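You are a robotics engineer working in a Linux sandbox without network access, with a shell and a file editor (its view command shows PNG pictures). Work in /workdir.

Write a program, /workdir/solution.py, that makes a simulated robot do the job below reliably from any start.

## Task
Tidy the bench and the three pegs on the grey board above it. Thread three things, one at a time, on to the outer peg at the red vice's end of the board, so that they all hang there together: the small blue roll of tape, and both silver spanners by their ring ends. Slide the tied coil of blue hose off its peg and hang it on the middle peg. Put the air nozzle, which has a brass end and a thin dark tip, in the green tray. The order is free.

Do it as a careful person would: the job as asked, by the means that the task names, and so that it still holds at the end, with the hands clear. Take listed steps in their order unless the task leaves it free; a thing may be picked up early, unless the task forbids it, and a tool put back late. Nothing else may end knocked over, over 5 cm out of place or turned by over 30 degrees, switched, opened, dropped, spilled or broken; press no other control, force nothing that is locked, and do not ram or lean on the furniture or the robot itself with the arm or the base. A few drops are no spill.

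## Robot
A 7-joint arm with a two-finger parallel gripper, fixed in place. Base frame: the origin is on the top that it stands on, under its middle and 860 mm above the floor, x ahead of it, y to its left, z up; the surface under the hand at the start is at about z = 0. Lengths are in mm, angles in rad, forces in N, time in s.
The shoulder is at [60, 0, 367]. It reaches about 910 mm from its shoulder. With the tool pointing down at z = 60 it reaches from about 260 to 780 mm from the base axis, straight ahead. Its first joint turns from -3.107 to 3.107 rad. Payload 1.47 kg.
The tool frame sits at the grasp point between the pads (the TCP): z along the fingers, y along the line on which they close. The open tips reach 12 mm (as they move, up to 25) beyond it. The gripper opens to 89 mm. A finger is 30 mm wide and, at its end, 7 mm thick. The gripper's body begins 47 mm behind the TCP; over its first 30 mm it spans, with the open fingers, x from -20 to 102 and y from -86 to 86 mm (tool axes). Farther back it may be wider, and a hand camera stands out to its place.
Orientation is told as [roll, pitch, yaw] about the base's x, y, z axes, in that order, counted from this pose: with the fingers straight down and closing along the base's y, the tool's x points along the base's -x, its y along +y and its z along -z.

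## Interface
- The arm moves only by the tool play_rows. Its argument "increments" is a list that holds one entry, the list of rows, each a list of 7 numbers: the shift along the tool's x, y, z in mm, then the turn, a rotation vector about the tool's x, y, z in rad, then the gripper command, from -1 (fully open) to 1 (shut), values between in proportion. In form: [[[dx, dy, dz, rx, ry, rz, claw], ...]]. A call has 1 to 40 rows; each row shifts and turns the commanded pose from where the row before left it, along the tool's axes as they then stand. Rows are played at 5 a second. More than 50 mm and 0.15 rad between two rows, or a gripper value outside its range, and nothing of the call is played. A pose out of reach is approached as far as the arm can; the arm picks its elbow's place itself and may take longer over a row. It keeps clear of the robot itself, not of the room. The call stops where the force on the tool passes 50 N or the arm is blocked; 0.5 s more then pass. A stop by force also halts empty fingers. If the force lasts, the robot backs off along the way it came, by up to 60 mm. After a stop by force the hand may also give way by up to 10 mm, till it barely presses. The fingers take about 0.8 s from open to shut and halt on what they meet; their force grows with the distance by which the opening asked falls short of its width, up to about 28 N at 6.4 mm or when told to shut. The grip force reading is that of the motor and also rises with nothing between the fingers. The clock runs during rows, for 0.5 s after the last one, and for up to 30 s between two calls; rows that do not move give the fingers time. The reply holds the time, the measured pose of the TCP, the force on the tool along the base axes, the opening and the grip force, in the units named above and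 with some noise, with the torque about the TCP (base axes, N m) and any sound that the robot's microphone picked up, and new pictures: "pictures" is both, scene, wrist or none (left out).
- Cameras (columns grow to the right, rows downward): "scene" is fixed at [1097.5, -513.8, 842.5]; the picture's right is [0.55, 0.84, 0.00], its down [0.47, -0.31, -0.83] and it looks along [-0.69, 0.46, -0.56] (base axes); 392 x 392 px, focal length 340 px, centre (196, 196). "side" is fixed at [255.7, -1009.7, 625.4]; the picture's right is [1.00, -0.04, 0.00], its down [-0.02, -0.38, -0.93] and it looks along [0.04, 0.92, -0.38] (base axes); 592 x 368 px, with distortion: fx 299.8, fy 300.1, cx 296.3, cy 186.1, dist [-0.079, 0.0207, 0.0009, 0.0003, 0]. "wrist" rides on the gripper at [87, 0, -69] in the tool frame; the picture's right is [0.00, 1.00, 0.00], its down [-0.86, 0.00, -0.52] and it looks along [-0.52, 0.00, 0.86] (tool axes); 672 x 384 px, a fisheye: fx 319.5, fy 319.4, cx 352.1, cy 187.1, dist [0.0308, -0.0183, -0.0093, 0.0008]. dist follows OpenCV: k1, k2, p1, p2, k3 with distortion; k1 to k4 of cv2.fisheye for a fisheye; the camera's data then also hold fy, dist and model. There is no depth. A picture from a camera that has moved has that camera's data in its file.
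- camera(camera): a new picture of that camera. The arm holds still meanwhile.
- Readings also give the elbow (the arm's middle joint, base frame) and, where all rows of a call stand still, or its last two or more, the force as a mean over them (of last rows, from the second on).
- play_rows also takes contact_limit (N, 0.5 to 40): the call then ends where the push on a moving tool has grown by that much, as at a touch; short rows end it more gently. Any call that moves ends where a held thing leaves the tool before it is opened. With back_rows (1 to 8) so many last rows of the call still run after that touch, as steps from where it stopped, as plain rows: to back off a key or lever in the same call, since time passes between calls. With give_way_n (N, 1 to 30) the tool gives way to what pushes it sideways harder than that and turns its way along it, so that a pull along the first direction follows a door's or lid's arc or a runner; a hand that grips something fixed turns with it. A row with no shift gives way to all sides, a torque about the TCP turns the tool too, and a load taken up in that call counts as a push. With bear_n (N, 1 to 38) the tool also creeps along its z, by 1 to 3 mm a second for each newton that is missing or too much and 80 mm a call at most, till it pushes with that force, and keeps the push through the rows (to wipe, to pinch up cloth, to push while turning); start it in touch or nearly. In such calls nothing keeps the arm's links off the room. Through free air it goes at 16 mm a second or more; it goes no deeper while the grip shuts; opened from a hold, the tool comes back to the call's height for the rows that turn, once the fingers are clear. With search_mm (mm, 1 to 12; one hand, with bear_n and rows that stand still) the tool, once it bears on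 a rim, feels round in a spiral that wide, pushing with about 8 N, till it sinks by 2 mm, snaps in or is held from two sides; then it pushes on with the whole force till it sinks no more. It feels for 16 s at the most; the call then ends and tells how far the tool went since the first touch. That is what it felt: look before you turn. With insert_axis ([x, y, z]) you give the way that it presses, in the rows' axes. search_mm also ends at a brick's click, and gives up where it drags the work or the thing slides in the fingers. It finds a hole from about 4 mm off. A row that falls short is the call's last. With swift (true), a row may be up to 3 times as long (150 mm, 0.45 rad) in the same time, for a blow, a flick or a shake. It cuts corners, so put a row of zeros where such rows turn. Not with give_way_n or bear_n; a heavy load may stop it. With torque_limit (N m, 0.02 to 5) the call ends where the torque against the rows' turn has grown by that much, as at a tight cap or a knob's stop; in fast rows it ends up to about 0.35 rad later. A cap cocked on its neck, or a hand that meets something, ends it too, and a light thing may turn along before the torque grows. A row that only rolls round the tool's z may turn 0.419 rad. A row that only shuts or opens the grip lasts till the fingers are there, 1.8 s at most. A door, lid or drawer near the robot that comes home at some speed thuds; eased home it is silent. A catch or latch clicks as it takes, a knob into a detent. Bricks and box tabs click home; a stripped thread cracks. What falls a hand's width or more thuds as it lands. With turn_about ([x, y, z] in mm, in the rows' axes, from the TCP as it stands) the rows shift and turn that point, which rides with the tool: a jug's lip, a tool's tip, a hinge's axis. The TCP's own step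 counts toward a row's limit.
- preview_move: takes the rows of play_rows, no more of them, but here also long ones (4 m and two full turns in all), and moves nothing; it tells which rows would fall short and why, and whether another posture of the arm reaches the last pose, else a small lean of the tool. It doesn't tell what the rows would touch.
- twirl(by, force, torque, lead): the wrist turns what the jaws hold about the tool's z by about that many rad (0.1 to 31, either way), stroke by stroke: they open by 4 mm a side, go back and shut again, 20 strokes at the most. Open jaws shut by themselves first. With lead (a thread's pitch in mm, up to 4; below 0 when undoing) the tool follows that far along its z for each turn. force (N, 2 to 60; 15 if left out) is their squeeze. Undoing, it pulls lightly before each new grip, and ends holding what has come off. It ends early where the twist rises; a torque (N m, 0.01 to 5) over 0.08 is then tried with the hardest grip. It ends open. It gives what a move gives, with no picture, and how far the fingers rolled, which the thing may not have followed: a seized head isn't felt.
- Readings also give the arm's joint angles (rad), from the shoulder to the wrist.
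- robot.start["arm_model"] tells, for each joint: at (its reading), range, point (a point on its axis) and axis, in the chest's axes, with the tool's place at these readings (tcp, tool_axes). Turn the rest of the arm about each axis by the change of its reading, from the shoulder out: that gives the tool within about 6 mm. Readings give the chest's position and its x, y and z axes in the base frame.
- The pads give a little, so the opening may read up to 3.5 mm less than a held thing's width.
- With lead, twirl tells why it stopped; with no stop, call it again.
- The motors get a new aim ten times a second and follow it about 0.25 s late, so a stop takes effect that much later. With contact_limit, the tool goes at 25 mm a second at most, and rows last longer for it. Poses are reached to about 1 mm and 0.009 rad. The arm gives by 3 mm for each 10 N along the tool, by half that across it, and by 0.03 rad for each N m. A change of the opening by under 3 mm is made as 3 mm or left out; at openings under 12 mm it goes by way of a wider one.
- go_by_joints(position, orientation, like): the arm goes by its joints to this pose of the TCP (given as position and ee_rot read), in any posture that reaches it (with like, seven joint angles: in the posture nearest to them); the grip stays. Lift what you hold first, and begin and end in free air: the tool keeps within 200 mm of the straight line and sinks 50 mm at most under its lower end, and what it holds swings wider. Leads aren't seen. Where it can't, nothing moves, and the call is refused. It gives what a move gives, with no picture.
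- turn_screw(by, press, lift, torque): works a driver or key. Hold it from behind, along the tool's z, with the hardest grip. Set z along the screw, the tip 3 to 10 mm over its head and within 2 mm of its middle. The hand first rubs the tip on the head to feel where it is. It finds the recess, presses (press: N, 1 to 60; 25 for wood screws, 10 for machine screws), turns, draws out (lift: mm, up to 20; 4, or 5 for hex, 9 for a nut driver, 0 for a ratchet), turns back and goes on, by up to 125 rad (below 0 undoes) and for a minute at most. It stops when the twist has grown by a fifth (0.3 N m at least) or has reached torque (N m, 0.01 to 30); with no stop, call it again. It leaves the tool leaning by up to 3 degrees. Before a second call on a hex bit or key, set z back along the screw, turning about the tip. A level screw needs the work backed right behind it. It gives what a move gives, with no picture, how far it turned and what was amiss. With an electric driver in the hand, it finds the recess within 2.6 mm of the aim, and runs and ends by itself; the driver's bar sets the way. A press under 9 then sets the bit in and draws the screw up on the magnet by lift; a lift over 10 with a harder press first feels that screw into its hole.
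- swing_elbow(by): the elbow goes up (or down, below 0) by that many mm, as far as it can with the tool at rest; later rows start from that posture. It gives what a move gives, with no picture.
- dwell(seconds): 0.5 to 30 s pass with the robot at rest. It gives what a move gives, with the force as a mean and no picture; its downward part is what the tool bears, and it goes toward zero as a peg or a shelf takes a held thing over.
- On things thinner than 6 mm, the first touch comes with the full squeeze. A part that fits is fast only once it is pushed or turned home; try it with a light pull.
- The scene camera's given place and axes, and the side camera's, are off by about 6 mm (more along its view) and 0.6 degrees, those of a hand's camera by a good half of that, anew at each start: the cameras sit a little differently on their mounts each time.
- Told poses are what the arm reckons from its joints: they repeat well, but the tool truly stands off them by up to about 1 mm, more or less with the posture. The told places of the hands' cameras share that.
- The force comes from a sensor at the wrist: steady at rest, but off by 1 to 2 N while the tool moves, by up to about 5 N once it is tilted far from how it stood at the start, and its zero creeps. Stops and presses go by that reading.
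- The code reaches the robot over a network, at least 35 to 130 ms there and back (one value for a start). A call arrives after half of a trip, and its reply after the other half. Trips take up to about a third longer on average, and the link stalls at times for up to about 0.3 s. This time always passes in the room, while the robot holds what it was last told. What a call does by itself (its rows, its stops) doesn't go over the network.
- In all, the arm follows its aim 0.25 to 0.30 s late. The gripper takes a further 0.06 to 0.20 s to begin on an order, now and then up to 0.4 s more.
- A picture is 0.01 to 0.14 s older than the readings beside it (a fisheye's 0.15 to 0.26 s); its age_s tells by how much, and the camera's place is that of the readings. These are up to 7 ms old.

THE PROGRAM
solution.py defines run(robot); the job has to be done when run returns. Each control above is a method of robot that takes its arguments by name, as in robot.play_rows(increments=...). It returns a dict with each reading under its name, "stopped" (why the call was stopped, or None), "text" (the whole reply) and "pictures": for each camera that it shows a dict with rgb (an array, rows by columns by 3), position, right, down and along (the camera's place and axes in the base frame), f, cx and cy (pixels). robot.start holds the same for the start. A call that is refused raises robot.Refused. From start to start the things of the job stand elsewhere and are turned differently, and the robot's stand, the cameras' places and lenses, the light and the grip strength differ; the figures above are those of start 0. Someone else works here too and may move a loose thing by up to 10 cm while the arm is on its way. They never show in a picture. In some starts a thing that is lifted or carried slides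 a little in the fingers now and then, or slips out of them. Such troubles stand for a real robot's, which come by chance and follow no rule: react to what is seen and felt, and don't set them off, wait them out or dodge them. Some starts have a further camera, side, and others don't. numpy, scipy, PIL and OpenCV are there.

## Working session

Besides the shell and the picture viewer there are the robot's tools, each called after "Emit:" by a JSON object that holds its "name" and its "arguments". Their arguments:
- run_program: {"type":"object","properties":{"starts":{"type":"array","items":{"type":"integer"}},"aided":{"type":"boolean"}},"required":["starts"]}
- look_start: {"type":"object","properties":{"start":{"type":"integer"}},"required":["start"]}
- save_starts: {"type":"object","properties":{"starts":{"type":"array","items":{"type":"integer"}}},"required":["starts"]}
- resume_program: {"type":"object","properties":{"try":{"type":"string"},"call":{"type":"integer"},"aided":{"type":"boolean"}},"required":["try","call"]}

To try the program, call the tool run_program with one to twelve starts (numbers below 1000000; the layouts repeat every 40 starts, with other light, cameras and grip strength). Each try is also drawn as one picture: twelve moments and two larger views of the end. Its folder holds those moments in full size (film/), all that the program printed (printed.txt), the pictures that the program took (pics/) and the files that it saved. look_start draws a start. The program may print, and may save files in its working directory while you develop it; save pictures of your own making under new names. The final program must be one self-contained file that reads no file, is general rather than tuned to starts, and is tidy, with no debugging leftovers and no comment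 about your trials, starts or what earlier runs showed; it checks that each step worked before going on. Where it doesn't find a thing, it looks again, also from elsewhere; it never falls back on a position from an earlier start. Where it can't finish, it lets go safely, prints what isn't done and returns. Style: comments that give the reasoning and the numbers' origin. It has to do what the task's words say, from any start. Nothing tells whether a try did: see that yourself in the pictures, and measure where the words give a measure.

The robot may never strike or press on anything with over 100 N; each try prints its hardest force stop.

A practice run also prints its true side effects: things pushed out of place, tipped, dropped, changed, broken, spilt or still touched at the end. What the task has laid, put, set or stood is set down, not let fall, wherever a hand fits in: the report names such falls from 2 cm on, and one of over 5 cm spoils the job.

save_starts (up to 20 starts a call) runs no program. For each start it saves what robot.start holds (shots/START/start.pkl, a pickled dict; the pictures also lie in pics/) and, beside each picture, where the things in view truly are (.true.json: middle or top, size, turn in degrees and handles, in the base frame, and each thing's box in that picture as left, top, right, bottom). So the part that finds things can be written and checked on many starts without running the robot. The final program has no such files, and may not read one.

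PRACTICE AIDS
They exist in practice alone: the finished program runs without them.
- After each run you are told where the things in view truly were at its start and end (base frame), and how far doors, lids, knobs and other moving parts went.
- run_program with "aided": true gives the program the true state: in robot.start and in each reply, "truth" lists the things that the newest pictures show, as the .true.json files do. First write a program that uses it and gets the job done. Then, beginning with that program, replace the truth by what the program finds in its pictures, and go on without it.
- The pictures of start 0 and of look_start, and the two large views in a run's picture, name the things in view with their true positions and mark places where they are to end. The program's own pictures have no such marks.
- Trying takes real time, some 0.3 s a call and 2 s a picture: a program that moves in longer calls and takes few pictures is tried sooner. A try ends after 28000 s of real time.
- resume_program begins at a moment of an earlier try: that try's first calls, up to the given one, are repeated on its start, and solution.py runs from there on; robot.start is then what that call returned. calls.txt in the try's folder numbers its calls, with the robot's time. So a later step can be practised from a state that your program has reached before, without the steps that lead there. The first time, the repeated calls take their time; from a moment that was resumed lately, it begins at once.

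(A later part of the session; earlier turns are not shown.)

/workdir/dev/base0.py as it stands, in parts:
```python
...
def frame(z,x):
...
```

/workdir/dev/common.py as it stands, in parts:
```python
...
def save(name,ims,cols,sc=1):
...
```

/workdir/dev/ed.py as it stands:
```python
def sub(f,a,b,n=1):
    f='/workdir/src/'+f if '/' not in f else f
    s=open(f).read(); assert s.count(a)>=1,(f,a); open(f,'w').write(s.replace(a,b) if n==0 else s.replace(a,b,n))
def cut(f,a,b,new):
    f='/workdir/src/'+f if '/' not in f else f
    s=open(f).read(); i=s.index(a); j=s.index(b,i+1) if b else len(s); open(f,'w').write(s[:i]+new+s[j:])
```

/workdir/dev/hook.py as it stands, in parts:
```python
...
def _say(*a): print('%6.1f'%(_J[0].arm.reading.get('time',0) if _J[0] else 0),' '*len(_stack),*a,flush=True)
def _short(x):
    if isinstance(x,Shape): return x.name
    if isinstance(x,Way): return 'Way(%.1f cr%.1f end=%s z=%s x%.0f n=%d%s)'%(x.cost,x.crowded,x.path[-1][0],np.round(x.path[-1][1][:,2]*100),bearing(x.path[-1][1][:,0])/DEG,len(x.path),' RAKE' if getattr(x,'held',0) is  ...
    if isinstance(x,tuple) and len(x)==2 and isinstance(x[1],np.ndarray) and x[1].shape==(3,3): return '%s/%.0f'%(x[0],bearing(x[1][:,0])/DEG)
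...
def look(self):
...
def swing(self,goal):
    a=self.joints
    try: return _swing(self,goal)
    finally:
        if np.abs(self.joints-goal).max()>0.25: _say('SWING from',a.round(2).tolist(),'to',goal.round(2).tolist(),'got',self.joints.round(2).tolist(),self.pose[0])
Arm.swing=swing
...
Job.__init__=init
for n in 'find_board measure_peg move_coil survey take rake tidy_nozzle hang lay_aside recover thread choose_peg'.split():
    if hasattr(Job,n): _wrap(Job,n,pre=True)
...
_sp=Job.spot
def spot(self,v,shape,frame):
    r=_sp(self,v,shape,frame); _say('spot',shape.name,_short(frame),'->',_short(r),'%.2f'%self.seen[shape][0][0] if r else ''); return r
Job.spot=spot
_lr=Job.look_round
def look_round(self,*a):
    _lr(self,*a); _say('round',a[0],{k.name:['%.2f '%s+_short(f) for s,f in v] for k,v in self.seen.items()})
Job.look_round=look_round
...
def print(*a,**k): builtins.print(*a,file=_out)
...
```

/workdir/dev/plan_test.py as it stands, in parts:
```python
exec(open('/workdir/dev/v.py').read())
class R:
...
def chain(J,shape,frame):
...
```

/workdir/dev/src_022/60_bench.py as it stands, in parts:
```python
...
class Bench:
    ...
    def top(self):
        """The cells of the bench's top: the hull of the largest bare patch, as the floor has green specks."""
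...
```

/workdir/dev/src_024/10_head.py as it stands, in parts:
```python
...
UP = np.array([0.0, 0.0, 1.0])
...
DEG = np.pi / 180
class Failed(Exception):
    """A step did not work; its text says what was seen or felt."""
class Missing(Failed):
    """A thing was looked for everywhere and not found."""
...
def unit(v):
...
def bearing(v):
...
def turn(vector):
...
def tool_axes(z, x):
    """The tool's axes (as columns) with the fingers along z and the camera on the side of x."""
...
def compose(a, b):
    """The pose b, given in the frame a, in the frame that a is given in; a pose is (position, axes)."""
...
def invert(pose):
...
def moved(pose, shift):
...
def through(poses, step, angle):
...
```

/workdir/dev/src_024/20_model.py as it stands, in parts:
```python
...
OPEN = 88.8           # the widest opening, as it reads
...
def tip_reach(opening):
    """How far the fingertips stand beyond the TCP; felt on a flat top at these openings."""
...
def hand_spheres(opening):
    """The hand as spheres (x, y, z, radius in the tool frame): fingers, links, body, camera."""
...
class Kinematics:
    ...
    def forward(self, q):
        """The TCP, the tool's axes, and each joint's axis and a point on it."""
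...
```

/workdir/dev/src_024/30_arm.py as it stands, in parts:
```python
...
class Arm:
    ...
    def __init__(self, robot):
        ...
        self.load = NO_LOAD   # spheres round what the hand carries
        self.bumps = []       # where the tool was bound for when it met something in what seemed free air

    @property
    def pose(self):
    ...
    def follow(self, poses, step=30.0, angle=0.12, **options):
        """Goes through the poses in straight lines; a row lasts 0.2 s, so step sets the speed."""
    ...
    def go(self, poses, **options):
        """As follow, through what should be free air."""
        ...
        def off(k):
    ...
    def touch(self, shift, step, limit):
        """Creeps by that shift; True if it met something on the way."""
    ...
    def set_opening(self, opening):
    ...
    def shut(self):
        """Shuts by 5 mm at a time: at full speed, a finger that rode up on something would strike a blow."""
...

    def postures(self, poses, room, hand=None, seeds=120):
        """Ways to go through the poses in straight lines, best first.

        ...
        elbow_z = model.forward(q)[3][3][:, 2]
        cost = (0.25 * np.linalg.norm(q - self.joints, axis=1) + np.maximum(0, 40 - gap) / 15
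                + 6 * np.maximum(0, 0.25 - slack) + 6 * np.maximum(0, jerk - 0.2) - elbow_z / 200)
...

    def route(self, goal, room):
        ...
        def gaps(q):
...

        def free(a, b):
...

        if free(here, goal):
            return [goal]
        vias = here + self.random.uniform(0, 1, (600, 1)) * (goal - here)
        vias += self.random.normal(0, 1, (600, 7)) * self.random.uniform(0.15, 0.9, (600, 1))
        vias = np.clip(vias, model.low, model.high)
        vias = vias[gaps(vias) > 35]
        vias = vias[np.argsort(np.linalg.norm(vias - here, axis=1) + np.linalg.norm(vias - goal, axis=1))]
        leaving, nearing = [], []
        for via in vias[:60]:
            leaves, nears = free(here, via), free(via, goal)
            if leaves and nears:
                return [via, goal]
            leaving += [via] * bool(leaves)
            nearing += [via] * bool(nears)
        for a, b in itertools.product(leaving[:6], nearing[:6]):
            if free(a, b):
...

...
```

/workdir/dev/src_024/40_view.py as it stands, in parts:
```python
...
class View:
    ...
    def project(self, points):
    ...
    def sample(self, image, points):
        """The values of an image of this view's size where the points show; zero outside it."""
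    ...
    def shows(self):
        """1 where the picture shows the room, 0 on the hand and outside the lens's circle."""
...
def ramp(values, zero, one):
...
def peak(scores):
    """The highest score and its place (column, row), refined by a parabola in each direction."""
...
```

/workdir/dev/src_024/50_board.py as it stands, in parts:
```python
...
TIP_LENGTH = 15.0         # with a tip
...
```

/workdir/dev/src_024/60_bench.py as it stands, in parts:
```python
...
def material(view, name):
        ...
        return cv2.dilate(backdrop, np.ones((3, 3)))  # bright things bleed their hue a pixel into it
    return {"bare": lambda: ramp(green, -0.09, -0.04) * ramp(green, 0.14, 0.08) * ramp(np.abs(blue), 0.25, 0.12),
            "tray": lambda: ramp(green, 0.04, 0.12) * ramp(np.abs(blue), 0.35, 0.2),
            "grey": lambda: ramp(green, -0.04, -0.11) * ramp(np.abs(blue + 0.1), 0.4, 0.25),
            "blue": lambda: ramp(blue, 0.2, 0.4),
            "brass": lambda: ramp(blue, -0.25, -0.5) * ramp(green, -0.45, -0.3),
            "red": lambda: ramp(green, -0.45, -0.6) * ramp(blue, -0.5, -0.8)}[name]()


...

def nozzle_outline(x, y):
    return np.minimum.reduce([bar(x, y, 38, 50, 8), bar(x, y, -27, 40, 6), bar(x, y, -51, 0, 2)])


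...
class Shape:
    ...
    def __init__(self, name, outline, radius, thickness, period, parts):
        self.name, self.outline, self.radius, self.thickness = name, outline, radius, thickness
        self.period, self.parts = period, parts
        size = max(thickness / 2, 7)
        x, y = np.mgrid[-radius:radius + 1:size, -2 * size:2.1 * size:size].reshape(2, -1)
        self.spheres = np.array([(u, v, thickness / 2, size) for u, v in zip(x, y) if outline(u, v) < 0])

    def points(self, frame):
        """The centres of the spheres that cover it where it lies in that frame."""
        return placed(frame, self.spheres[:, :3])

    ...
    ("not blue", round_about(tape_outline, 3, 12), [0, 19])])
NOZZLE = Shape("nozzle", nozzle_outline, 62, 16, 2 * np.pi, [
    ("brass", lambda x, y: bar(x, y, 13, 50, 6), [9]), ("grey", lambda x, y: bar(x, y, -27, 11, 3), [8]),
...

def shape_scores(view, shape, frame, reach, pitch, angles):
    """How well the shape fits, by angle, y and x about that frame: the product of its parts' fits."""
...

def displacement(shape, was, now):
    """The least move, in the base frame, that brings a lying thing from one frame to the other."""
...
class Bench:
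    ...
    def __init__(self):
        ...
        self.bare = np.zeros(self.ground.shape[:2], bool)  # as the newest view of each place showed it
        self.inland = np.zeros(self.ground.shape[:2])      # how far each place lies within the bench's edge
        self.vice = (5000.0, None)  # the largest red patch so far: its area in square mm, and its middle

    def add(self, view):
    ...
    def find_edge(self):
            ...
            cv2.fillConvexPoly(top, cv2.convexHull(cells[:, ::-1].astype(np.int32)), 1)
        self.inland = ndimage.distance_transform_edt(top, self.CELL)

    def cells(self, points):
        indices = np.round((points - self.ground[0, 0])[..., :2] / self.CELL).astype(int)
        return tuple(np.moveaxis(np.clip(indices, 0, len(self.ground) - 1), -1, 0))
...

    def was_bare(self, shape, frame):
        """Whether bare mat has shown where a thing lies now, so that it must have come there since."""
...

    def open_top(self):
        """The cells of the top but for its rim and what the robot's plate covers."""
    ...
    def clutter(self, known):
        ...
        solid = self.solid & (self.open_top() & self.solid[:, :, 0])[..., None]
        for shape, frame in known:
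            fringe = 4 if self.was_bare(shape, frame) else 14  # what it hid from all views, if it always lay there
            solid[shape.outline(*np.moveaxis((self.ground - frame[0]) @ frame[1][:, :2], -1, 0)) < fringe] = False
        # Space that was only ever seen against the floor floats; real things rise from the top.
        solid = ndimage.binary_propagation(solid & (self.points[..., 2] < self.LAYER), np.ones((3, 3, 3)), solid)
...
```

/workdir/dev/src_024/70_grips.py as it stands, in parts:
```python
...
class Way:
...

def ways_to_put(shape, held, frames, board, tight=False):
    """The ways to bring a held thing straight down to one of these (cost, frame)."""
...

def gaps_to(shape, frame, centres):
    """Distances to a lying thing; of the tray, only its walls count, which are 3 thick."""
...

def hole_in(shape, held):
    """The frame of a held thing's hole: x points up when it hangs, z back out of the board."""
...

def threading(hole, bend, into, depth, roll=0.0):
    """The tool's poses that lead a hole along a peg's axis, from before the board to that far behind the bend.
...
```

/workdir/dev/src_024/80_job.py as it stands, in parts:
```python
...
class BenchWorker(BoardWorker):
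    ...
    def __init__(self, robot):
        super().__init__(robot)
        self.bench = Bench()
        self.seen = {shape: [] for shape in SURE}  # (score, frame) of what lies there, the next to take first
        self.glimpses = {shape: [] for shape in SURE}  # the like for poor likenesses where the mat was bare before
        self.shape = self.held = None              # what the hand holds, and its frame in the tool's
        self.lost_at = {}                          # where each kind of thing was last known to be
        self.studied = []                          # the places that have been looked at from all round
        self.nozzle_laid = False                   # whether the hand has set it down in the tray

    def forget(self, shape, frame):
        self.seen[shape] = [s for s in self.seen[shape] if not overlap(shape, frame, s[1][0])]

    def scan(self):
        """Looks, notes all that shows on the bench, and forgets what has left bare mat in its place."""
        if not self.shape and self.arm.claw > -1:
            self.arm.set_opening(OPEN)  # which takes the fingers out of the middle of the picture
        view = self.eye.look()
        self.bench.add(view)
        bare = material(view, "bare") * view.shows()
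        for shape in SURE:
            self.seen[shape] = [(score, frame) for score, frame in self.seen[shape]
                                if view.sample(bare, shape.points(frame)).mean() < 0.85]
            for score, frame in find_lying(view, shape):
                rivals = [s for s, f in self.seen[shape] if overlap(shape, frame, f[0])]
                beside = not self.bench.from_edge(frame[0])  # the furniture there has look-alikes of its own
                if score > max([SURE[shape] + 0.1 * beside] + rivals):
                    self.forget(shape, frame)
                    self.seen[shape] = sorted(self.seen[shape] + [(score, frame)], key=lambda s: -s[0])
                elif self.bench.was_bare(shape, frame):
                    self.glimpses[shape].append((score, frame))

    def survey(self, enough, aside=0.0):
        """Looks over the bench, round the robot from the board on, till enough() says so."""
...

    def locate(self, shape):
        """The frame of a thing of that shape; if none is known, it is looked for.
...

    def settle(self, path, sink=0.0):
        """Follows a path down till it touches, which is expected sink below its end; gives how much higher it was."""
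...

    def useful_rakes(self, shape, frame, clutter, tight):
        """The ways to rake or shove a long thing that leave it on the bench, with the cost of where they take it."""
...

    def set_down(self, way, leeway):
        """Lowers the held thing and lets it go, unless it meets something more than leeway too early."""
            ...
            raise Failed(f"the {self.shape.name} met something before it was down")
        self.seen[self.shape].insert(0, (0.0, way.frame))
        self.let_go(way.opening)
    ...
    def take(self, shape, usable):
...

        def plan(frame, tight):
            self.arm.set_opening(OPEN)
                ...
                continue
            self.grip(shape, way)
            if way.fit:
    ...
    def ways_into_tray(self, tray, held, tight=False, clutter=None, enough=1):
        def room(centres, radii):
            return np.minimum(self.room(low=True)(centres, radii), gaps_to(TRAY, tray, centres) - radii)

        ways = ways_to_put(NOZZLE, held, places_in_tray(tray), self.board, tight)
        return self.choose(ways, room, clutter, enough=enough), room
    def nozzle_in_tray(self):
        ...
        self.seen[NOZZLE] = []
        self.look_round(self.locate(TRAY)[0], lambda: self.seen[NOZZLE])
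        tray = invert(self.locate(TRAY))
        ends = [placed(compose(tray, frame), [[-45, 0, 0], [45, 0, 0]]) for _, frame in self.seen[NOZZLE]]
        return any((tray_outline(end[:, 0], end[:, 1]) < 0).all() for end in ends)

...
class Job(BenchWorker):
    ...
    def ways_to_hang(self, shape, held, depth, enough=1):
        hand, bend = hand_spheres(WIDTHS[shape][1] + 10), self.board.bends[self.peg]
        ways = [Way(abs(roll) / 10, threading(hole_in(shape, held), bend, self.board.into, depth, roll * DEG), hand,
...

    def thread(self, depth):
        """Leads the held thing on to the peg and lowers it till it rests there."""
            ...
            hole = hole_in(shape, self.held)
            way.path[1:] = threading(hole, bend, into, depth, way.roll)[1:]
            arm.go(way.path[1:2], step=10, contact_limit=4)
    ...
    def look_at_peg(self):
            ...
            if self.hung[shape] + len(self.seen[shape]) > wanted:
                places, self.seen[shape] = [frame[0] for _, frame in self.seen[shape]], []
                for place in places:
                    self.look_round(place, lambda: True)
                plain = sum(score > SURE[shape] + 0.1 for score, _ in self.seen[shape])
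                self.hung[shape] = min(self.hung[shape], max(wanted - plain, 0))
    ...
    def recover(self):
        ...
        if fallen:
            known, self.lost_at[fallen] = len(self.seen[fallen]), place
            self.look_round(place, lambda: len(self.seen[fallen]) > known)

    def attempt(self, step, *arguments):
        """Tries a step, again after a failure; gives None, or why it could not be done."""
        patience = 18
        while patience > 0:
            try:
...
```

```bash
cd /workdir; cat > dev/e.py <<'E'
exec(open('/workdir/dev/ed.py').read())
B='60_bench.py'
sub(B,'''            "blue": lambda: ramp(blue, 0.2, 0.4),
''','''            "blue": lambda: ramp(blue, 0.2, 0.4),
            "deep blue": lambda: ramp(blue, 0.55, 0.8),  # the tape's tread, but not the rag
''')
sub(B,'''def nozzle_outline(x, y):''','''def rim_outline(x, y):
    return bar(x, y, -TAPE_RADII[2], TAPE_RADII[2], 9.5)


def nozzle_outline(x, y):''')
cut(B,'''        self.period, self.parts = period, parts
''','''    def points(self, frame):''','''        self.period, self.parts = period, parts
        self.forms = [self]  # the shapes that a thing of this kind may show on the bench
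        size = np.clip(thickness / 2, 7, 15)
        x, y = np.mgrid[-radius:radius + 1:size, -2 * size:2.1 * size:size].reshape(2, -1)
        self.spheres = np.array([(u, v, thickness / 2, size) for u, v in zip(x, y) if outline(u, v) < 0])

''')
sub(B,'''NOZZLE = Shape(''','''TAPE_ON_RIM = Shape("tape", rim_outline, 52, 62, np.pi, [  # as it may come to stand after a fall
    ("deep blue", lambda x, y: bar(x, y, -10, 10, 5), [8, 56]),
    ("deep blue", lambda x, y: bar(np.abs(x), y, 22, 28, 5), [31]),
    ("not blue", round_about(rim_outline, 5, 14), [0, 31, 62])])
TAPE.forms.append(TAPE_ON_RIM)
NOZZLE = Shape(''')
cut(B,'def shape_scores(','def displacement(','''def shape_scores(view, shape, frame, reach, pitch, angles, telling):
    """How well the shape fits, by angle, y and x about that frame: the product of its parts' fits.

    telling(view, points) is 1 for the points at which the picture counts, 0 for the others.
    """
    half = int(shape.radius / pitch)
    steps = np.arange(-half - int(reach / pitch), half + int(reach / pitch) + 1) * pitch
    grid = frame[0] + steps[:, None, None] * frame[1][:, 1] + steps[:, None] * frame[1][:, 0]
    x, y = np.meshgrid(*[np.arange(-half, half + 1) * pitch] * 2)
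    scores = 1
    for name, outline, heights in shape.parts:
        planes = np.array([grid + z * frame[1][:, 2] for z in heights])
        seen, image = telling(view, planes).min(0), view.sample(material(view, name), planes)
        # A tall thing stands only where it shows both at its foot and at its top.
        image = seen * (image.max(0) if name.startswith("not ") else image.min(0))
        fits = []
        for cos, sin in zip(np.cos(angles), np.sin(angles)):
            mask = ramp(outline(x * cos + y * sin, y * cos - x * sin), pitch / 2, -pitch / 2)
            match, shown = (cv2.matchTemplate(i, mask / mask.sum(), cv2.TM_CCORR) for i in (image, seen))
            fits.append((match + 0.1 * (1 - shown)) / (shown + 0.2 * (1 - shown)))  # a hidden part counts half
        scores = scores * np.array(fits)
    return scores


def refine(view, shape, frame, reach=10, telling=in_sight):
    """The shape's score and frame, found within that reach and 8 degrees of the given one."""
    angles = np.arange(-8, 9, 2) * DEG if shape.period else np.zeros(1)
    scores = shape_scores(view, shape, frame, reach, 1.0, angles, telling)
    _, (k, _) = peak(scores.max((1, 2))[None])
    score, place = peak(scores[int(round(k))])
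    angle = np.interp(k, np.arange(len(angles)), angles)
    return score, (frame[0] + frame[1][:, :2] @ (place - reach), frame[1] @ turn(UP * angle))


class Thing:
    """Something on the bench: its shape, how well that fitted the picture, and its frame."""

    def __init__(self, shape, score, frame):
        self.shape, self.score, self.frame = shape, score, frame
        self.place, self.points = frame[0], shape.points(frame)

    def distance(self, place):
        return np.linalg.norm((self.place - place)[:2])

    def overlaps(self, other):
        """Whether the two would have to be one and the same."""
        x, y, _ = (other.place - self.place) @ self.frame[1]
        return np.hypot(x, y) < 28 or self.shape.outline(x, y) < 10


def find_shape(view, shape, near, reach, telling):
    """The things of that shape, if only a poor likeness, within that reach of a place on the bench."""
    origin = lying(near, 0)
    angles = np.arange(0, shape.period + 1e-3, 6 * DEG)
    scores = shape_scores(view, shape, origin, reach, 3.0, angles, telling)
    best, found = scores.max(0), []
    places = np.argwhere((best > 0.25) & (best == ndimage.maximum_filter(best, 21)))
    for row, column in sorted(places, key=lambda place: -best[tuple(place)])[:4]:
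        position = origin[0][:2] + 3.0 * (np.array([column, row]) - len(best) // 2)
        angle = angles[scores[:, row, column].argmax()]
        fits = [refine(view, shape, lying(position, angle + half), telling=telling)
                for half in (0, np.pi)[:1 + (shape is SPANNER)]]
        # A bright ring swells in the picture and may pass for the open end, unless that is in sight as well.
        fit = max(fits, key=lambda f: f[0] + 0.09 * telling(view, placed(f[1], [[RING_X, 0, 6]]))[0])
        found.append(Thing(shape, *fit))
    return [thing for thing in found if thing.score > 0.3]


''')
sub(B,'''        self.inland = np.zeros(self.ground.shape[:2])      # how far each place lies within the bench's edge
''','''        self.inland = np.zeros(self.ground.shape[:2])      # how far each place lies within the bench's edge
        self.risks = np.zeros(self.ground.shape[:2])       # the chance of losing a thing that falls there
''')
sub(B,'''        self.inland = ndimage.distance_transform_edt(top, self.CELL)
''','''        self.inland = ndimage.distance_transform_edt(top, self.CELL)
        # A thing that falls from the hand comes to rest some 80 mm off: on the floor it is lost, on clutter it may be.
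        self.risks = ndimage.gaussian_filter(np.where(top, 0.4 * self.solid[:, :, 0], 1.0), 80 / self.CELL)
''')
cut(B,'''    def was_bare(''','''    def open_top(''','''    def risk(self, points):
        return self.risks[self.cells(points)]

    def was_bare(self, thing):
        """Whether bare mat has shown where a thing lies now, so that it must have come there since."""
        under = self.solid[:, :, 0][self.cells(thing.points)][self.from_edge(thing.points) > 0]
        return 0 < len(under) > under.sum() / 0.55

    def find(self, view, kind, near=None, reach=520):
        """What looks like a thing of that kind, best first.

        Beyond the edge the picture tells nothing: a thing may jut out there, and the floor has the hue of steel.
        """
        def telling(view, points):
            return in_sight(view, points) * (self.from_edge(points) > 0)

        near = view.position if near is None else near
        found = [thing for shape in kind.forms for thing in find_shape(view, shape, near, reach, telling)
                 if self.from_edge(thing.place) and (shape is kind or self.was_bare(thing))]
        found.sort(key=lambda thing: -thing.score)
        return [thing for k, thing in enumerate(found) if not any(better.overlaps(thing) for better in found[:k])]

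''')
sub(B,'''        for shape, frame in known:
            fringe = 4 if self.was_bare(shape, frame) else 14  # what it hid from all views, if it always lay there
            solid[shape.outline(*np.moveaxis((self.ground - frame[0]) @ frame[1][:, :2], -1, 0)) < fringe] = False
''','''        for thing in known:
            fringe = 4 if self.was_bare(thing) else 14  # what it hid from all views, if it always lay there
            x, y, _ = np.moveaxis((self.ground - thing.place) @ thing.frame[1], -1, 0)
            solid[thing.shape.outline(x, y) < fringe] = False
''')
sub(B,'''        return 0 < len(under) > under.sum() / 0.55''','''        return under.sum() < 0.55 * len(under)''')
E
python3 dev/e.py
cat > dev/ev.py <<'E'
# offline replay of the survey views through Bench.find: python3 dev/ev.py tag part
exec(open('/workdir/dev/v.py').read())
tag,part=sys.argv[1],int(sys.argv[2])
runs=sorted(os.path.basename(os.path.dirname(f)) for p in ('015','022','024') for f in glob.glob(f'/workdir/runs/{p}_*/views.pkl'))
out=[]
for run in runs[part::2]:
    V=views(run); B=Bench(); first=True; n=0
    for i,d in enumerate(V.D[:110]):
        if 'take' in d['tag']: first=False
        late=not first and d['opening']>80 and (d['tag'].endswith('recover') or d['tag'].endswith('survey'))
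        if not(first and 'survey' in d['tag'] or late): continue
        n+=late
        if n>16: break
        v=V[i]; B.add(v)
        for shape in (SPANNER,NOZZLE,TAPE,TRAY):
            for t in B.find(v,shape):
                out.append((run,i,first,shape.name+'^'*(t.shape is not shape),t.score,t.place[:2],bearing(t.frame[1][:,0])/DEG,B.was_bare(t)))
    pickle.dump(out,open(f'/workdir/dev/ev_{tag}_{part}.pkl','wb'))
E
cat > dev/t.py <<'E'
exec(open('/workdir/dev/v.py').read())
for run,idx,shape in (('024_start62',(56,57,58,59,60,62,63),TAPE),('024_start46',(52,53,54,55,56,57,58,59),TAPE),('024_start72',(56,57,58,59,60,61,62,63,64,65,66,95),SPANNER)):
    V=views(run); B=Bench()
    for i in range(idx[-1]+1):
        d=V.D[i]
        if i in idx or 'survey' in d['tag']: B.add(V[i])
        if i in idx:
            t0=time.time(); print(run,i,[('^'*(t.shape is not shape),round(t.score,2),t.place[:2].round().tolist(),round(bearing(t.frame[1][:,0])/DEG),bool(B.was_bare(t))) for t in B.find(V[i],shape)],round(time.time()-t0,1))
E
python3 dev/t.py
```

```text
024_start62 56 [('^', 0.51, [266.0, 114.0], 35, True)] 0.9
024_start62 57 [] 0.8
024_start62 58 [('', 0.31, [364.0, 329.0], 0, False), ('', 0.31, [733.0, 141.0], 0, True)] 0.8
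024_start62 59 [('^', 0.52, [265.0, 114.0], 36, True)] 0.9
024_start62 60 [] 0.8
024_start62 62 [('^', 0.53, [260.0, 101.0], 56, True)] 0.8
024_start62 63 [('^', 0.35, [246.0, 85.0], 44, True)] 0.9
024_start46 52 [] 0.7
024_start46 53 [('', 0.37, [349.0, 427.0], 0, False)] 0.8
024_start46 54 [] 0.6
024_start46 55 [] 0.6
024_start46 56 [('', 0.37, [349.0, 427.0], 0, False)] 0.8
024_start46 57 [] 0.6
024_start46 58 [('', 0.44, [-131.0, 485.0], 0, False)] 0.8
024_start46 59 [] 0.6
024_start72 56 [('', 0.68, [438.0, 626.0], -110, True), ('', 0.31, [164.0, 492.0], 178, False)] 2.3
024_start72 57 [('', 0.65, [439.0, 627.0], -110, True), ('', 0.34, [229.0, 433.0], 87, False), ('', 0.31, [771.0, -102.0], 92, True)] 2.2
024_start72 58 [('', 0.66, [437.0, 627.0], -108, True)] 1.8
024_start72 59 [('', 0.67, [438.0, 626.0], -110, True), ('', 0.3, [164.0, 492.0], 178, False)] 2.2
024_start72 60 [('', 0.65, [439.0, 627.0], -110, True), ('', 0.35, [229.0, 433.0], 87, False), ('', 0.34, [-27.0, 494.0], 4, False)] 2.2
024_start72 61 [('', 0.66, [437.0, 627.0], -108, True)] 1.9
024_start72 62 [('', 0.31, [-10.0, 497.0], 5, False), ('', 0.31, [28.0, 291.0], 2, False)] 2.2
024_start72 63 [('', 0.66, [438.0, 627.0], -110, True)] 1.8
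024_start72 64 [] 1.1
024_start72 65 [('', 0.44, [174.0, 365.0], -2, False), ('', 0.38, [230.0, 434.0], 87, False), ('', 0.32, [97.0, 41.0], -80, False)] 2.2
024_start72 66 [('', 0.35, [772.0, 136.0], 96, True)] 1.5
024_start72 95 [('', 0.65, [440.0, 626.0], -110, True)] 2.2
```

```bash
cd /workdir; cat > dev/t.py <<'E'
exec(open('/workdir/dev/v.py').read())
ims=[]
for run,idx,p in (('024_start62',(56,57,60,62,63),(261,105)),('024_start46',(52,53,54,55,56),(349,-72))):
    V=views(run)
    for i in idx:
        v=V[i]; T=find_shape(v,TAPE_ON_RIM,np.array([*p,0.]),60,in_sight)
        if not T: print(run,i,'none'); continue
        t=T[0]; ps=[shape_scores(v,Shape('',rim_outline,52,62,np.pi,[q]),t.frame,1,1.0,np.zeros(1),in_sight)[0,1,1] for q in TAPE_ON_RIM.parts]
        print(run,i,round(t.score,2),t.place.round(),round(bearing(t.frame[1][:,0])/DEG),np.round(ps,2))
        px=v.project(np.array([*p,31.])).astype(int); pad=lambda a:np.pad(a,[(50,50),(50,50)]+[(0,0)]*(a.ndim-2))[px[1]:px[1]+100,px[0]:px[0]+100]
        ims+= [pad(v.rgb),pad(v.blue)*200,pad(material(v,'deep blue'))*255]
save('/workdir/dev/a.png',ims,6,2)
E
python3 dev/t.py
```

```text
024_start62 56 0.51 [266. 114.   0.] 35 [0.79 0.65 1.  ]
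024_start62 57 0.32 [228.  69.   0.] 43 [0.5  0.89 0.71]
024_start62 60 0.32 [257. 103.   0.] 51 [0.44 0.75 0.97]
024_start62 62 0.53 [260. 101.   0.] 54 [0.54 0.99 1.  ]
024_start62 63 0.35 [250.  82.   0.] 58 [0.5  0.88 0.8 ]
024_start46 52 0.63 [350. -73.   0.] 78 [0.63 1.   1.  ]
024_start46 53 0.52 [357. -75.   0.] 77 [0.55 0.94 1.  ]
024_start46 54 0.53 [355. -78.   0.] 57 [0.61 0.88 1.  ]
024_start46 55 0.63 [351. -72.   0.] 78 [0.63 1.   1.  ]
024_start46 56 0.55 [357. -76.   0.] 81 [0.59 0.93 1.  ]
```

View /workdir/dev/a.png

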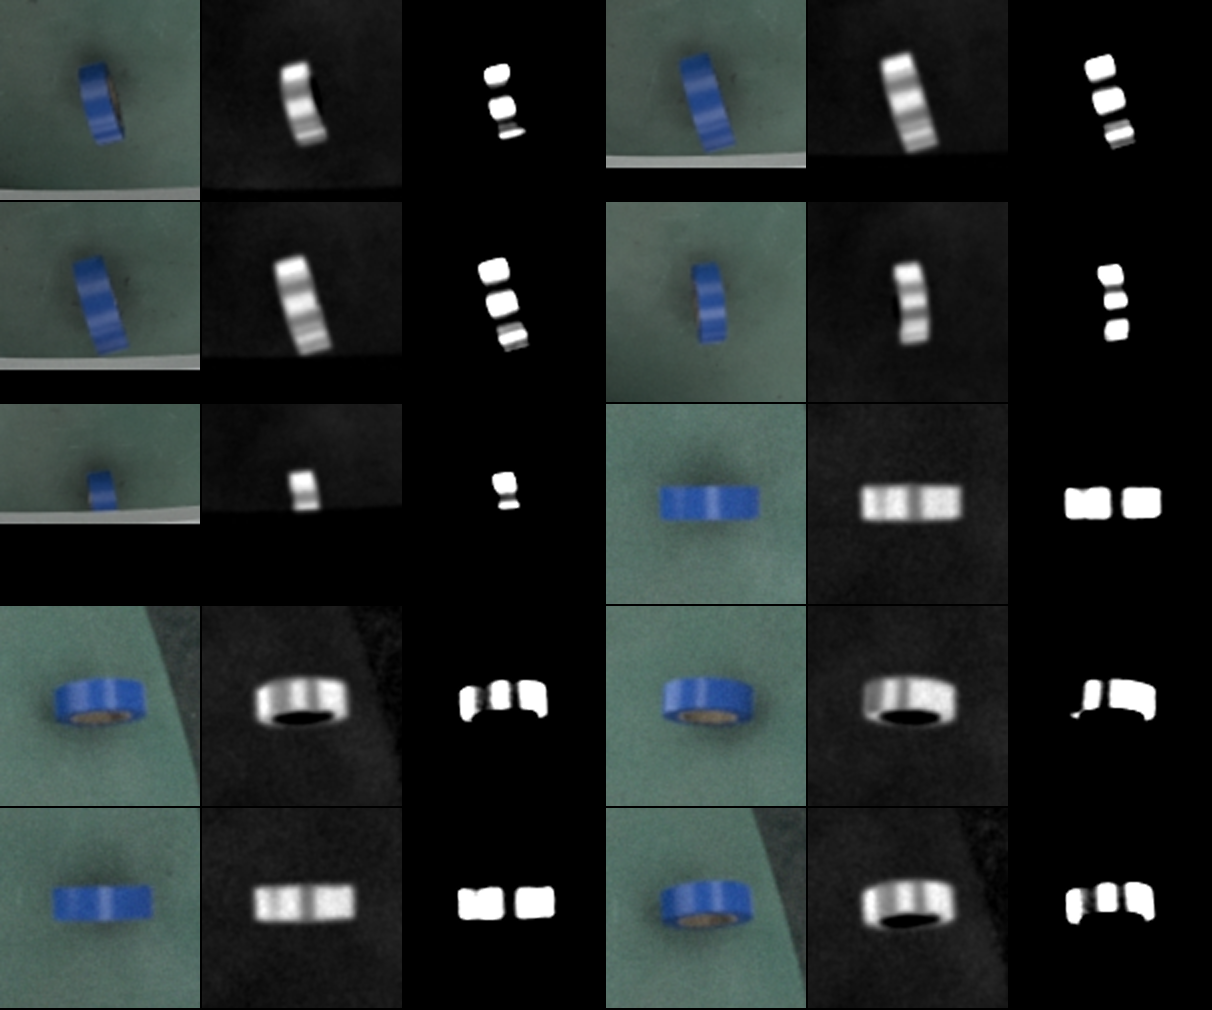

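```bash
cd /workdir; cat > dev/e.py <<'E'
exec(open('/workdir/dev/ed.py').read())
B='60_bench.py'
sub(B,'''            "deep blue": lambda: ramp(blue, 0.55, 0.8),  # the tape's tread, but not the rag
''','')
sub(B,'''    return {"bare": lambda''','''    if name == "deep blue":  # the tape's tread, unlike the rag; highlights pale it in stripes, which are bridged
        return cv2.dilate(ramp(blue, 0.6, 0.85), np.ones((11, 11)))
    return {"bare": lambda''')
cut(B,'''    ("deep blue", lambda x, y: bar(x, y, -10''','''TAPE.forms''','''    ("blue", lambda x, y: bar(x, y, -9, 9, 7), [4, 58]), ("blue", lambda x, y: bar(np.abs(x), y, 22, 30, 8), [31]),
    ("deep blue", rim_outline, [31]), ("not blue", round_about(rim_outline, 3, 12), [0, 31, 62])])
''')
sub(B,'''        found = [thing for shape in kind.forms for thing in find_shape(view, shape, near, reach, telling)
                 if self.from_edge(thing.place) and (shape is kind or self.was_bare(thing))]
        found.sort(key=lambda thing: -thing.score)
''','''        found = [thing for shape in kind.forms for thing in find_shape(view, shape, near, reach, telling)]
        found = sorted((thing for thing in found if self.from_edge(thing.place)), key=lambda thing: -thing.score)
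''')
E
python3 dev/e.py; python3 dev/t.py
(OMP_NUM_THREADS=1 python3 dev/ev.py g 0 > dev/ev0.log 2>&1 &) ; (OMP_NUM_THREADS=1 python3 dev/ev.py g 1 > dev/ev1.log 2>&1 &) ; sleep 1; cat dev/evr.py
```

```text
024_start62 56 0.99 [262. 110.   0.] 44 [0.99 1.   1.   1.  ]
024_start62 57 0.98 [262. 107.   0.] 52 [1.   1.   1.   0.98]
024_start62 60 0.98 [262. 107.   0.] 52 [1.   1.   1.   0.98]
024_start62 62 1.0 [261. 103.   0.] 55 [1. 1. 1. 1.]
024_start62 63 0.33 [252.  97.   0.] 42 [0.5  0.92 0.82 0.88]
024_start46 52 1.0 [351. -74.   0.] 75 [1. 1. 1. 1.]
024_start46 53 0.84 [358. -69.   0.] 87 [0.85 0.99 1.   1.  ]
024_start46 54 0.84 [357. -77.   0.] 66 [0.85 0.98 1.   1.  ]
024_start46 55 1.0 [353. -73.   0.] 76 [1. 1. 1. 1.]
024_start46 56 0.86 [358. -70.   0.] 87 [0.87 0.99 1.   1.  ]
exec(open('/workdir/dev/common.py').read())
R=sum((pickle.load(open(f,'rb')) for f in glob.glob(f'/workdir/dev/ev_{sys.argv[1]}_*.pkl')),[])
for name in ('spanner','nozzle'):
    T=[];F=[];best={}
    for run,i,ex,n,sc,p,a,top in R:
        if n!=name: continue
        tr=[np.array(t.get('centre',t.get('top'))[:2]) for k,ts in truth(int(run.split('start')[1])).items() if name in k for t in ts]
        if ex: tr+=[np.array(x) for x in {'022_start46':[(693,233)] if name=='spanner' else [(572,22)],'022_start55':[(289,108)] if name=='spanner' else [(670,17)],'022_start49':[] if name=='spanner' else [(535,-64)]}[run]]
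        k=min(range(len(tr)),key=lambda k:np.linalg.norm(tr[k]-p))
        if np.linalg.norm(tr[k]-p)<25:
            T.append(sc); best[run,k]=max(best.get((run,k),0),sc)
            if ex and name=='spanner' and (run!='022_start55') and i<63: print('   ',run,i,'%.2f'%sc,p,'%.0f'%a,top)
        else: F.append((round(sc,2),run,i,p.round().tolist(),top))
    print(name,'true',len(T),np.percentile(T,[5,10,25,50,75]),'best of each',np.sort(list(best.values()))[:8])
    print(' false on top',sorted([f for f in F if f[-1]],reverse=True)[:8]); print(' false off',sorted([f for f in F if not f[-1]],reverse=True)[:5])
```

```bash
cd /workdir; cat > dev/e.py <<'E'
exec(open('/workdir/dev/ed.py').read())
A='30_arm.py'
sub(A,'''        self.bumps = []       # where the tool was bound for when it met something in what seemed free air
''','''        self.bumps = []       # where the tool was bound for when it met something in what seemed free air
        self.risk = None      # a function that gives the chance of losing a load that falls at these points
''')
sub(A,'''    def postures(self, poses''','''    def effort(self, a, b):
        """The lengths of straight lines in joint space; a load is kept over the open bench where that can be."""
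        length = np.linalg.norm(b - a, axis=-1)
        if not len(self.load):
            return length
        risks = [self.risk(self.model.forward(a + share * (b - a))[0]) for share in np.arange(0.05, 1, 0.1)]
        return length * (1 + 12 * np.mean(risks, 0))

    def postures(self, poses''')
sub(A,'0.25 * np.linalg.norm(q - self.joints, axis=1)','0.25 * self.effort(self.joints, q)')
cut(A,'''        if free(here, goal):
''','''        leaving, nearing = [], []''','''        vias = here + self.random.uniform(0, 1, (600, 1)) * (goal - here)
        vias += self.random.normal(0, 1, (600, 7)) * self.random.uniform(0.15, 0.9, (600, 1))
        vias = np.clip(vias, model.low, model.high)
        efforts = 0.5 + self.effort(here, vias) + self.effort(vias, goal)  # a bend has to be worth its while
        direct = free(here, goal)
        if direct:
            worthwhile = efforts < self.effort(here, goal)
            vias, efforts = vias[worthwhile], efforts[worthwhile]
        vias = vias[np.argsort(efforts)]
        vias = vias[gaps(vias) > 35] if len(vias) else vias
''')
sub(A,'''        for a, b in itertools.product(leaving''','''        if direct:
            return [goal]
        for a, b in itertools.product(leaving''')

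G='70_grips.py'
sub(G,'''def ways_to_put(''','''def ways_to_topple(frame, board, tight):
    """The ways to push over the tape where it stands on its rim: by its top, with the back of a finger."""
    hand = hand_spheres(8)
    for side, end, lean in itertools.product((1, -1), (1, -1), (0, 20, -20, 40)):
        axes = tool_axes(-UP, end * frame[1][:, 0]) @ turn([0, lean * DEG, 0])
        out = side * frame[1][:, 1]
        # The tips pass 16 mm below its top. It falls by itself once that has gone 18 mm.
        pose = (frame[0] + 46 * UP - 36 * out - axes[:, 2] * tip_reach(8), axes)
        for extra, path in approaches(pose, -axes[:, 2], hand, board, tight):
            yield Way(extra + abs(lean) / 20, path + [moved(pose, 48 * out)], hand, held=None, fit=False, opening=8)


def ways_to_put(''')
cut(G,'def threading(',None,'''def threading(hole, bend, into, depth, roll, back, lean):
    """The tool's poses that lead a hole on to a peg, from that far back to that depth behind the bend.

    A thing that slips out is thrown the way that its top leans, and behind the board the bench ends. So it
    comes up leaning back, and tips forward, square to the peg's tip, only as the tip goes into the hole.
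    """
    tip, level = tip_direction(into), tool_axes(-into, UP) @ turn(UP * roll)
    end = bend + TIP_LENGTH * tip
    # From the first station the camera sees the hole against the plain board above the peg.
    stations = [(bend - back * into + 75 * UP, -lean), (end - 17 * into, -lean), (end - 5.5 * into, 0),
                (end - 5 * tip, 24), (bend + 0.5 * UP, 18), (bend + 8 * into, 5), (bend + depth * into, 0)]
    frames = [(point, turn(np.cross(UP, into) * pitch * DEG) @ level) for point, pitch in stations]
    return [compose(frame, invert(hole)) for frame in frames[:2] + through(frames[1:], 100, 9 * DEG)]
''')

J='80_job.py'
cut(J,'''        self.bench = Bench()
''','''    def survey(''','''        self.bench = Bench()
        self.arm.risk = self.bench.risk
        self.seen = {kind: [] for kind in SURE}      # the things on the bench, the next to take first
        self.glimpses = {kind: [] for kind in SURE}  # poor likenesses where the mat was bare before
        self.searches = dict.fromkeys(SURE, 0)       # how often the whole bench was searched in vain
        self.lost_at = {}                            # where each kind of thing was last known to be
        self.studied = []                            # the places that have been looked at from all round
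        self.missed = []                             # the places of things that a grip did not get
        self.shape = self.held = None                # what the hand holds, and its frame in the tool's
        self.nozzle_laid = False                     # whether the hand has set it down in the tray

    def forget(self, kind, thing):
        self.seen[kind] = [other for other in self.seen[kind] if not thing.overlaps(other)]

    def scan(self):
        """Looks, notes all that shows on the bench, and forgets what has left bare mat in its place."""
        if not self.shape and self.arm.claw > -1:
            self.arm.set_opening(OPEN)  # which takes the fingers out of the middle of the picture
        view = self.eye.look()
        self.bench.add(view)
        bare = material(view, "bare") * view.shows()
        for kind in SURE:
            self.seen[kind] = [thing for thing in self.seen[kind] if view.sample(bare, thing.points).mean() < 0.85]
            for thing in self.bench.find(view, kind):
                if thing.score > max([SURE[kind]] + [rival.score for rival in self.seen[kind] if thing.overlaps(rival)]):
                    self.forget(kind, thing)
                    self.seen[kind] = sorted(self.seen[kind] + [thing], key=lambda thing: -thing.score)
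                elif kind in self.lost_at and thing.distance(self.lost_at[kind]) < 350 and self.bench.was_bare(thing):
                    self.glimpses[kind].append(thing)

''')
cut(J,'''    def locate(self''','''    def settle(''','''    def locate(self, kind):
        """The next thing of that kind to take; if none is known, it is looked for.

        One that has fallen may lie partly on something, where it is a poor likeness of itself. That will
        do if nothing better turns up on the whole bench and two views show it in the same place.
        """
        self.glimpses[kind] = []
        if not self.seen[kind] and kind in self.lost_at:
            self.look_round(self.lost_at[kind], lambda: self.seen[kind])
        while not self.seen[kind]:
            pairs = itertools.combinations(sorted(self.glimpses[kind], key=lambda thing: -thing.score), 2)
            twice = [a for a, b in pairs if a.distance(b.place) < 6]
            if twice and self.searches[kind]:
                self.seen[kind] = twice[:1]
            elif self.searches[kind] < 2:
                self.survey(lambda: self.seen[kind], 22 * DEG * self.searches[kind])
                self.searches[kind] += not self.seen[kind]
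            else:
                raise Missing(f"no {kind.name} is to be seen on the bench")
        return self.seen[kind][0]

    def spot(self, view, kind):
        """Finds the next thing to take again, which may have been moved by 10 cm; notes and gives it, or None."""
        self.bench.add(view)
        was = self.seen[kind].pop(0)
        self.lost_at[kind] = was.place
        found = [thing for thing in self.bench.find(view, kind, was.place, 130)
                 if thing.score > SURE[kind] or thing.distance(was.place) < 10]  # in its old place, a part will do
        if not found:
            return None
        thing = min(found, key=lambda thing: thing.distance(was.place))
        self.forget(kind, thing)
        self.seen[kind].insert(0, thing)
        return thing

    def clutter(self, without=None):
        """The gaps of spheres to what stands on the bench, but for that thing."""
        known = [thing for things in self.seen.values() for thing in things]
        unknown = self.bench.clutter(known)
        return lambda centres, radii: np.minimum.reduce(
            [unknown(centres)] + [gaps_to(thing, centres) for thing in known if thing is not without]) - radii

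    def aim(self, way, kind, allowed, hidden):
        """Looks, and corrects a way to where its thing lies now; False if that is far off.

        If more than that share of the thing is hidden, the picture cannot tell and the way stays.
        """
        view, was = self.eye.look(), self.seen[kind][0]
        if 1 - in_sight(view, was.points).mean() > hidden:
            return True
        now = self.spot(view, kind)
        if now is None or now.shape is not was.shape:
            return False
        change = displacement(was.shape, was.frame, now.frame)
        if now.distance(was.place) > allowed or abs(bearing(change[1][:, 0])) > 8 * DEG:
            return False
        way.path[1:] = [compose(change, pose) for pose in way.path[1:]]
        return True

    def come_to(self, kind, plan):
        """Goes down to just above a thing, on one of the ways that plan(thing, tight) gives with their room.

        Someone may move the thing meanwhile, so it is looked at from the top of the way and again from close by.
        """
        for _ in range(7):
            thing = self.locate(kind)
            tight = any(thing.distance(place) < 100 for place in self.studied)
            ways, room = plan(thing, tight)
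            if not tight and (not ways or ways[0].crowded > 1.5 or any(map(ways[0].passes, self.blocked))):
                self.studied.append(thing.place)  # more views cut the clutter down to its true size
                self.look_round(thing.place, lambda: False)
                continue
            way = self.begin(ways, room)
            if self.aim(way, kind, 6, hidden=0.4):
                if not self.shape:
                    self.arm.set_opening(way.opening)
                self.arm.go(way.path[1:2], step=10, contact_limit=5)
                if self.aim(way, kind, 9, hidden=0.6):
                    return way
                self.arm.go(way.path[:1], step=15)
                if not self.seen[kind]:
                    self.blocked.append(way.path[-1])
        raise Failed(f"the {kind.name} was never where it had been seen")

''')
cut(J,'''    def useful_rakes(''','''    def set_down(''','''    def useful_pushes(self, thing, clutter, tight):
        """The ways to rake, shove or topple a thing that leave it on the bench, with the cost of where they take it."""
        shape, frame = thing.shape, thing.frame
        if shape in (TAPE, TAPE_ON_RIM):
            ways = ways_to_topple(frame, self.board, tight) if shape is TAPE_ON_RIM else ()
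        else:
            ways = itertools.chain(ways_to_rake(shape, frame, self.board, tight),
                                   ways_to_shove(shape, frame, self.board) if tight else ())
        inland = self.bench.from_edge(thing.points).mean()
        for way in ways:
            draw = 75 * unit(way.path[-1][0] - way.path[-2][0])
            swept = np.array([thing.points + share * draw for share in (0.3, 0.65, 1)])
            way.cost += 2 * (self.awkwardness(thing.place + draw) - self.awkwardness(thing.place))
            way.cost += crowding(clutter, swept, shape.spheres[:, 3])
            left = self.bench.from_edge(swept[-1])
            if left.min() > 25 or left.mean() > inland + 30:  # one that juts over the edge need only come further in
                yield way

    def spares_tray(self, kind, way):
        """Whether no wall of the tray is under or between the fingers: it would be dragged or lifted along."""
        trays = [tray for tray in self.seen[TRAY] if tray.distance(way.path[-1][0]) < 300]
        if not trays:
            return True
        narrowest = way.opening if way.held is None else WIDTHS[kind][0]
        hand = np.vstack([hand_spheres(opening) for opening in np.linspace(narrowest, way.opening, 4)])
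        centres = np.array([placed(pose, hand[:, :3]) for pose in through(way.path[1:], 15, 1.0)])
        return all((gaps_to(tray, centres) - hand[:, 3]).min() > 0.5 for tray in trays)

    def push(self, kind, way):
        """Goes down behind a thing, makes the last stroke of the way, and looks where that has left the thing."""
        arm, draw = self.arm, way.path[-1][0] - way.path[-2][0]
        if self.seen[kind][0].shape is TAPE_ON_RIM:
            arm.go(way.path[2:-1], step=5, contact_limit=4)
        elif self.settle(way.path[2:-1]) > 4:
            raise Failed(f"the fingers came down on something behind the {kind.name}")
        arm.follow([moved(arm.pose, 1.5 * UP)])
        if arm.touch(draw, 5, 6):
            self.blocked.append(arm.pose)
        arm.go([moved(arm.pose, 25 * UP - 5 * unit(draw)), *way.path[1::-1]], step=12, contact_limit=8)
        self.way, was = None, self.seen[kind].pop(0).place
        self.look_round(was + draw, lambda: any(thing.distance(was) < 150 for thing in self.seen[kind]))

    def grip(self, shape, way):
        arm = self.arm
        self.missed.append(self.seen[shape][0].place)  # till the fingers have it
        # The fingertips move forward as they close; open, they touch the bench that much lower.
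        sink = 1 - (tip_reach(np.mean(WIDTHS[shape])) - tip_reach(way.opening)) * way.path[-1][1][2, 2]
        if self.settle(way.path[2:], sink) > 11:  # it may lie on a rag or in the tray
            raise Failed(f"the fingers came down on something beside the {shape.name}")
        arm.follow([moved(arm.pose, max(sink, 1) * UP)])
        if not WIDTHS[shape][0] < arm.shut() < WIDTHS[shape][1]:
            raise Failed(f"the fingers stand {arm.opening:.0f} mm apart, so they have not got the {shape.name}")
        del self.missed[-1], self.seen[shape][0]
        self.shape, self.held, arm.load = shape, way.held, carried(shape, way.held)
        arm.go(way.path[-2:0:-1], step=8, contact_limit=8)
        self.check_grip()
        arm.go(way.path[:1], step=15)

''')
sub(J,'self.seen[self.shape].insert(0, (0.0, way.frame))','self.seen[self.shape].insert(0, Thing(self.shape, 0.0, way.frame))')
cut(J,'''        def plan(frame, tight):''','''            self.grip(shape, way)''','''        def plan(thing, tight):
            self.arm.set_opening(OPEN)
            clutter = self.clutter(thing)
            ways = list(ways_to_grip(shape, thing.frame, self.board, tight)) if thing.shape is shape else []
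            for way in ways:  # each miss makes it likelier that something unseen lies against it
                way.cost += 2.5 * sum(thing.distance(place) < 15 for place in self.missed)
            ways = [way for way in ways + list(self.useful_pushes(thing, clutter, tight)) if self.spares_tray(shape, way)]
            for way in ways:  # the fingertips have to feel the bench, so they should not come down beyond its edge
                tips = placed(way.path[-2 if way.held is None else -1], [0, 0, tip_reach(way.opening)])
                way.cost += DETOUR * (not self.bench.from_edge(tips))
            return self.choose(ways, room, clutter, surcharge), room

        for _ in range(4):
            way = self.come_to(shape, plan)
            if way.held is None:
                self.push(shape, way)
                continue
''')
sub(J,'gaps_to(TRAY, tray, centres) - radii)','gaps_to(tray, centres) - radii)')
sub(J,'places_in_tray(tray), self.board','places_in_tray(tray.frame), self.board')
cut(J,'''        self.look_round(self.locate(TRAY)[0]''','''        return any((tray_outline''','''        self.look_round(self.locate(TRAY).place, lambda: self.seen[NOZZLE])
        tray = invert(self.locate(TRAY).frame)
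        ends = [placed(compose(tray, nozzle.frame), [[-45, 0, 0], [45, 0, 0]]) for nozzle in self.seen[NOZZLE]]
''')
cut(G,'def gaps_to(','def hole_in(','''def gaps_to(thing, centres):
    """Distances to a thing on the bench; of the tray, only its walls count, which are 3 thick."""
    shape, (x, y, z) = thing.shape, np.moveaxis((centres - thing.place) @ thing.frame[1], -1, 0)
    aside = np.abs(shape.outline(x, y) + 1.5) - 1.5 if shape is TRAY else shape.outline(x, y)
    return np.hypot(np.maximum(aside, 0), np.maximum(z - shape.thickness, 0))


''')
cut(J,'''        hand, bend = hand_spheres(WIDTHS[shape][1] + 10)''','''    def thread(''','''        """The ways on to the peg; those that start well back over the bench and lean back are preferred."""
        hand, hole = hand_spheres(WIDTHS[shape][1] + 10), hole_in(shape, held)
        rolls = (0, 12, -12) if shape is SPANNER else (0, 25, -25, 60, -60)
        ways = []
        for roll, (back, lean) in itertools.product(rolls, ((190, 14), (130, 14), (75, 14), (75, 0))):
            course = (self.board.bends[self.peg], self.board.into, depth, roll * DEG, back, lean)
            ways.append(Way(abs(roll) / 10 - back / 40 - lean / 7, threading(hole, *course), hand,
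                            course=course, opening=WIDTHS[shape][1] + 14))
        return self.choose(ways, self.room(near=True), enough=enough)

''')
sub(J,'threading(hole, bend, into, depth, way.roll)[1:]','threading(hole, *way.course)[1:]')
sub(J,'''                places, self.seen[shape] = [frame[0] for _, frame in self.seen[shape]], []''','''                places, self.seen[shape] = [thing.place for thing in self.seen[shape]], []''')
sub(J,'sum(score > SURE[shape] + 0.1 for score, _ in self.seen[shape])','sum(thing.score > SURE[shape] + 0.1 for thing in self.seen[shape])')
sub(J,'''            known, self.lost_at[fallen] = len(self.seen[fallen]), place
''','''            known, self.lost_at[fallen], self.searches[fallen] = len(self.seen[fallen]), place, 0
''')
sub(J,'''        patience = 18
        while patience > 0:''','''        patience, deadline = 18, self.arm.reading["time"] + 1200  # a step takes about 100 s
        while patience > 0 and self.arm.reading["time"] < deadline:''')
E
python3 dev/e.py; python3 - <<'E'
exec(open('/workdir/dev/ed.py').read())
H='/workdir/dev/hook.py'
sub(H,"    if isinstance(x,Way):","    if isinstance(x,Thing): return '%s%.2f %s/%.0f'%('^'*(x.shape is TAPE_ON_RIM),x.score,x.place[:2],bearing(x.frame[1][:,0])/DEG)\n    if isinstance(x,Way):")
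sub(H,"' RAKE' if getattr(x,'held',0) is None else","' back%d/%d'%x.course[-2:] if hasattr(x,'course') else ' RAKE' if getattr(x,'held',0) is None else")
sub(H,"take rake tidy","take push tidy")
cut(H,"def spot(self,v,shape,frame):","Job.spot=spot","""def spot(self,v,kind):
    was=self.seen[kind][0]; r=_sp(self,v,kind); _say('spot',kind.name,_short(was),'->',_short(r)); return r
""")
sub(H,"['%.2f '%s+_short(f) for s,f in v]","[_short(t) for t in v]",0)
sub(H,"    a=self.joints\n","    a=self.joints\n    if len(self.load):\n        P=self.model.forward(np.linspace(a,goal,12))[0]; _say('carry dq %.1f risk mean %.2f max %.2f zmax %.0f'%(np.abs(goal-a).max(),self.risk(P).mean(),self.risk(P).max(),P[:,2].max()))\n")
E
sh dev/mk.sh; sleep 240; cat dev/ev0.log dev/ev1.log; pgrep -f ev.py
```

```text
2047 solution.py
9719
9721
```

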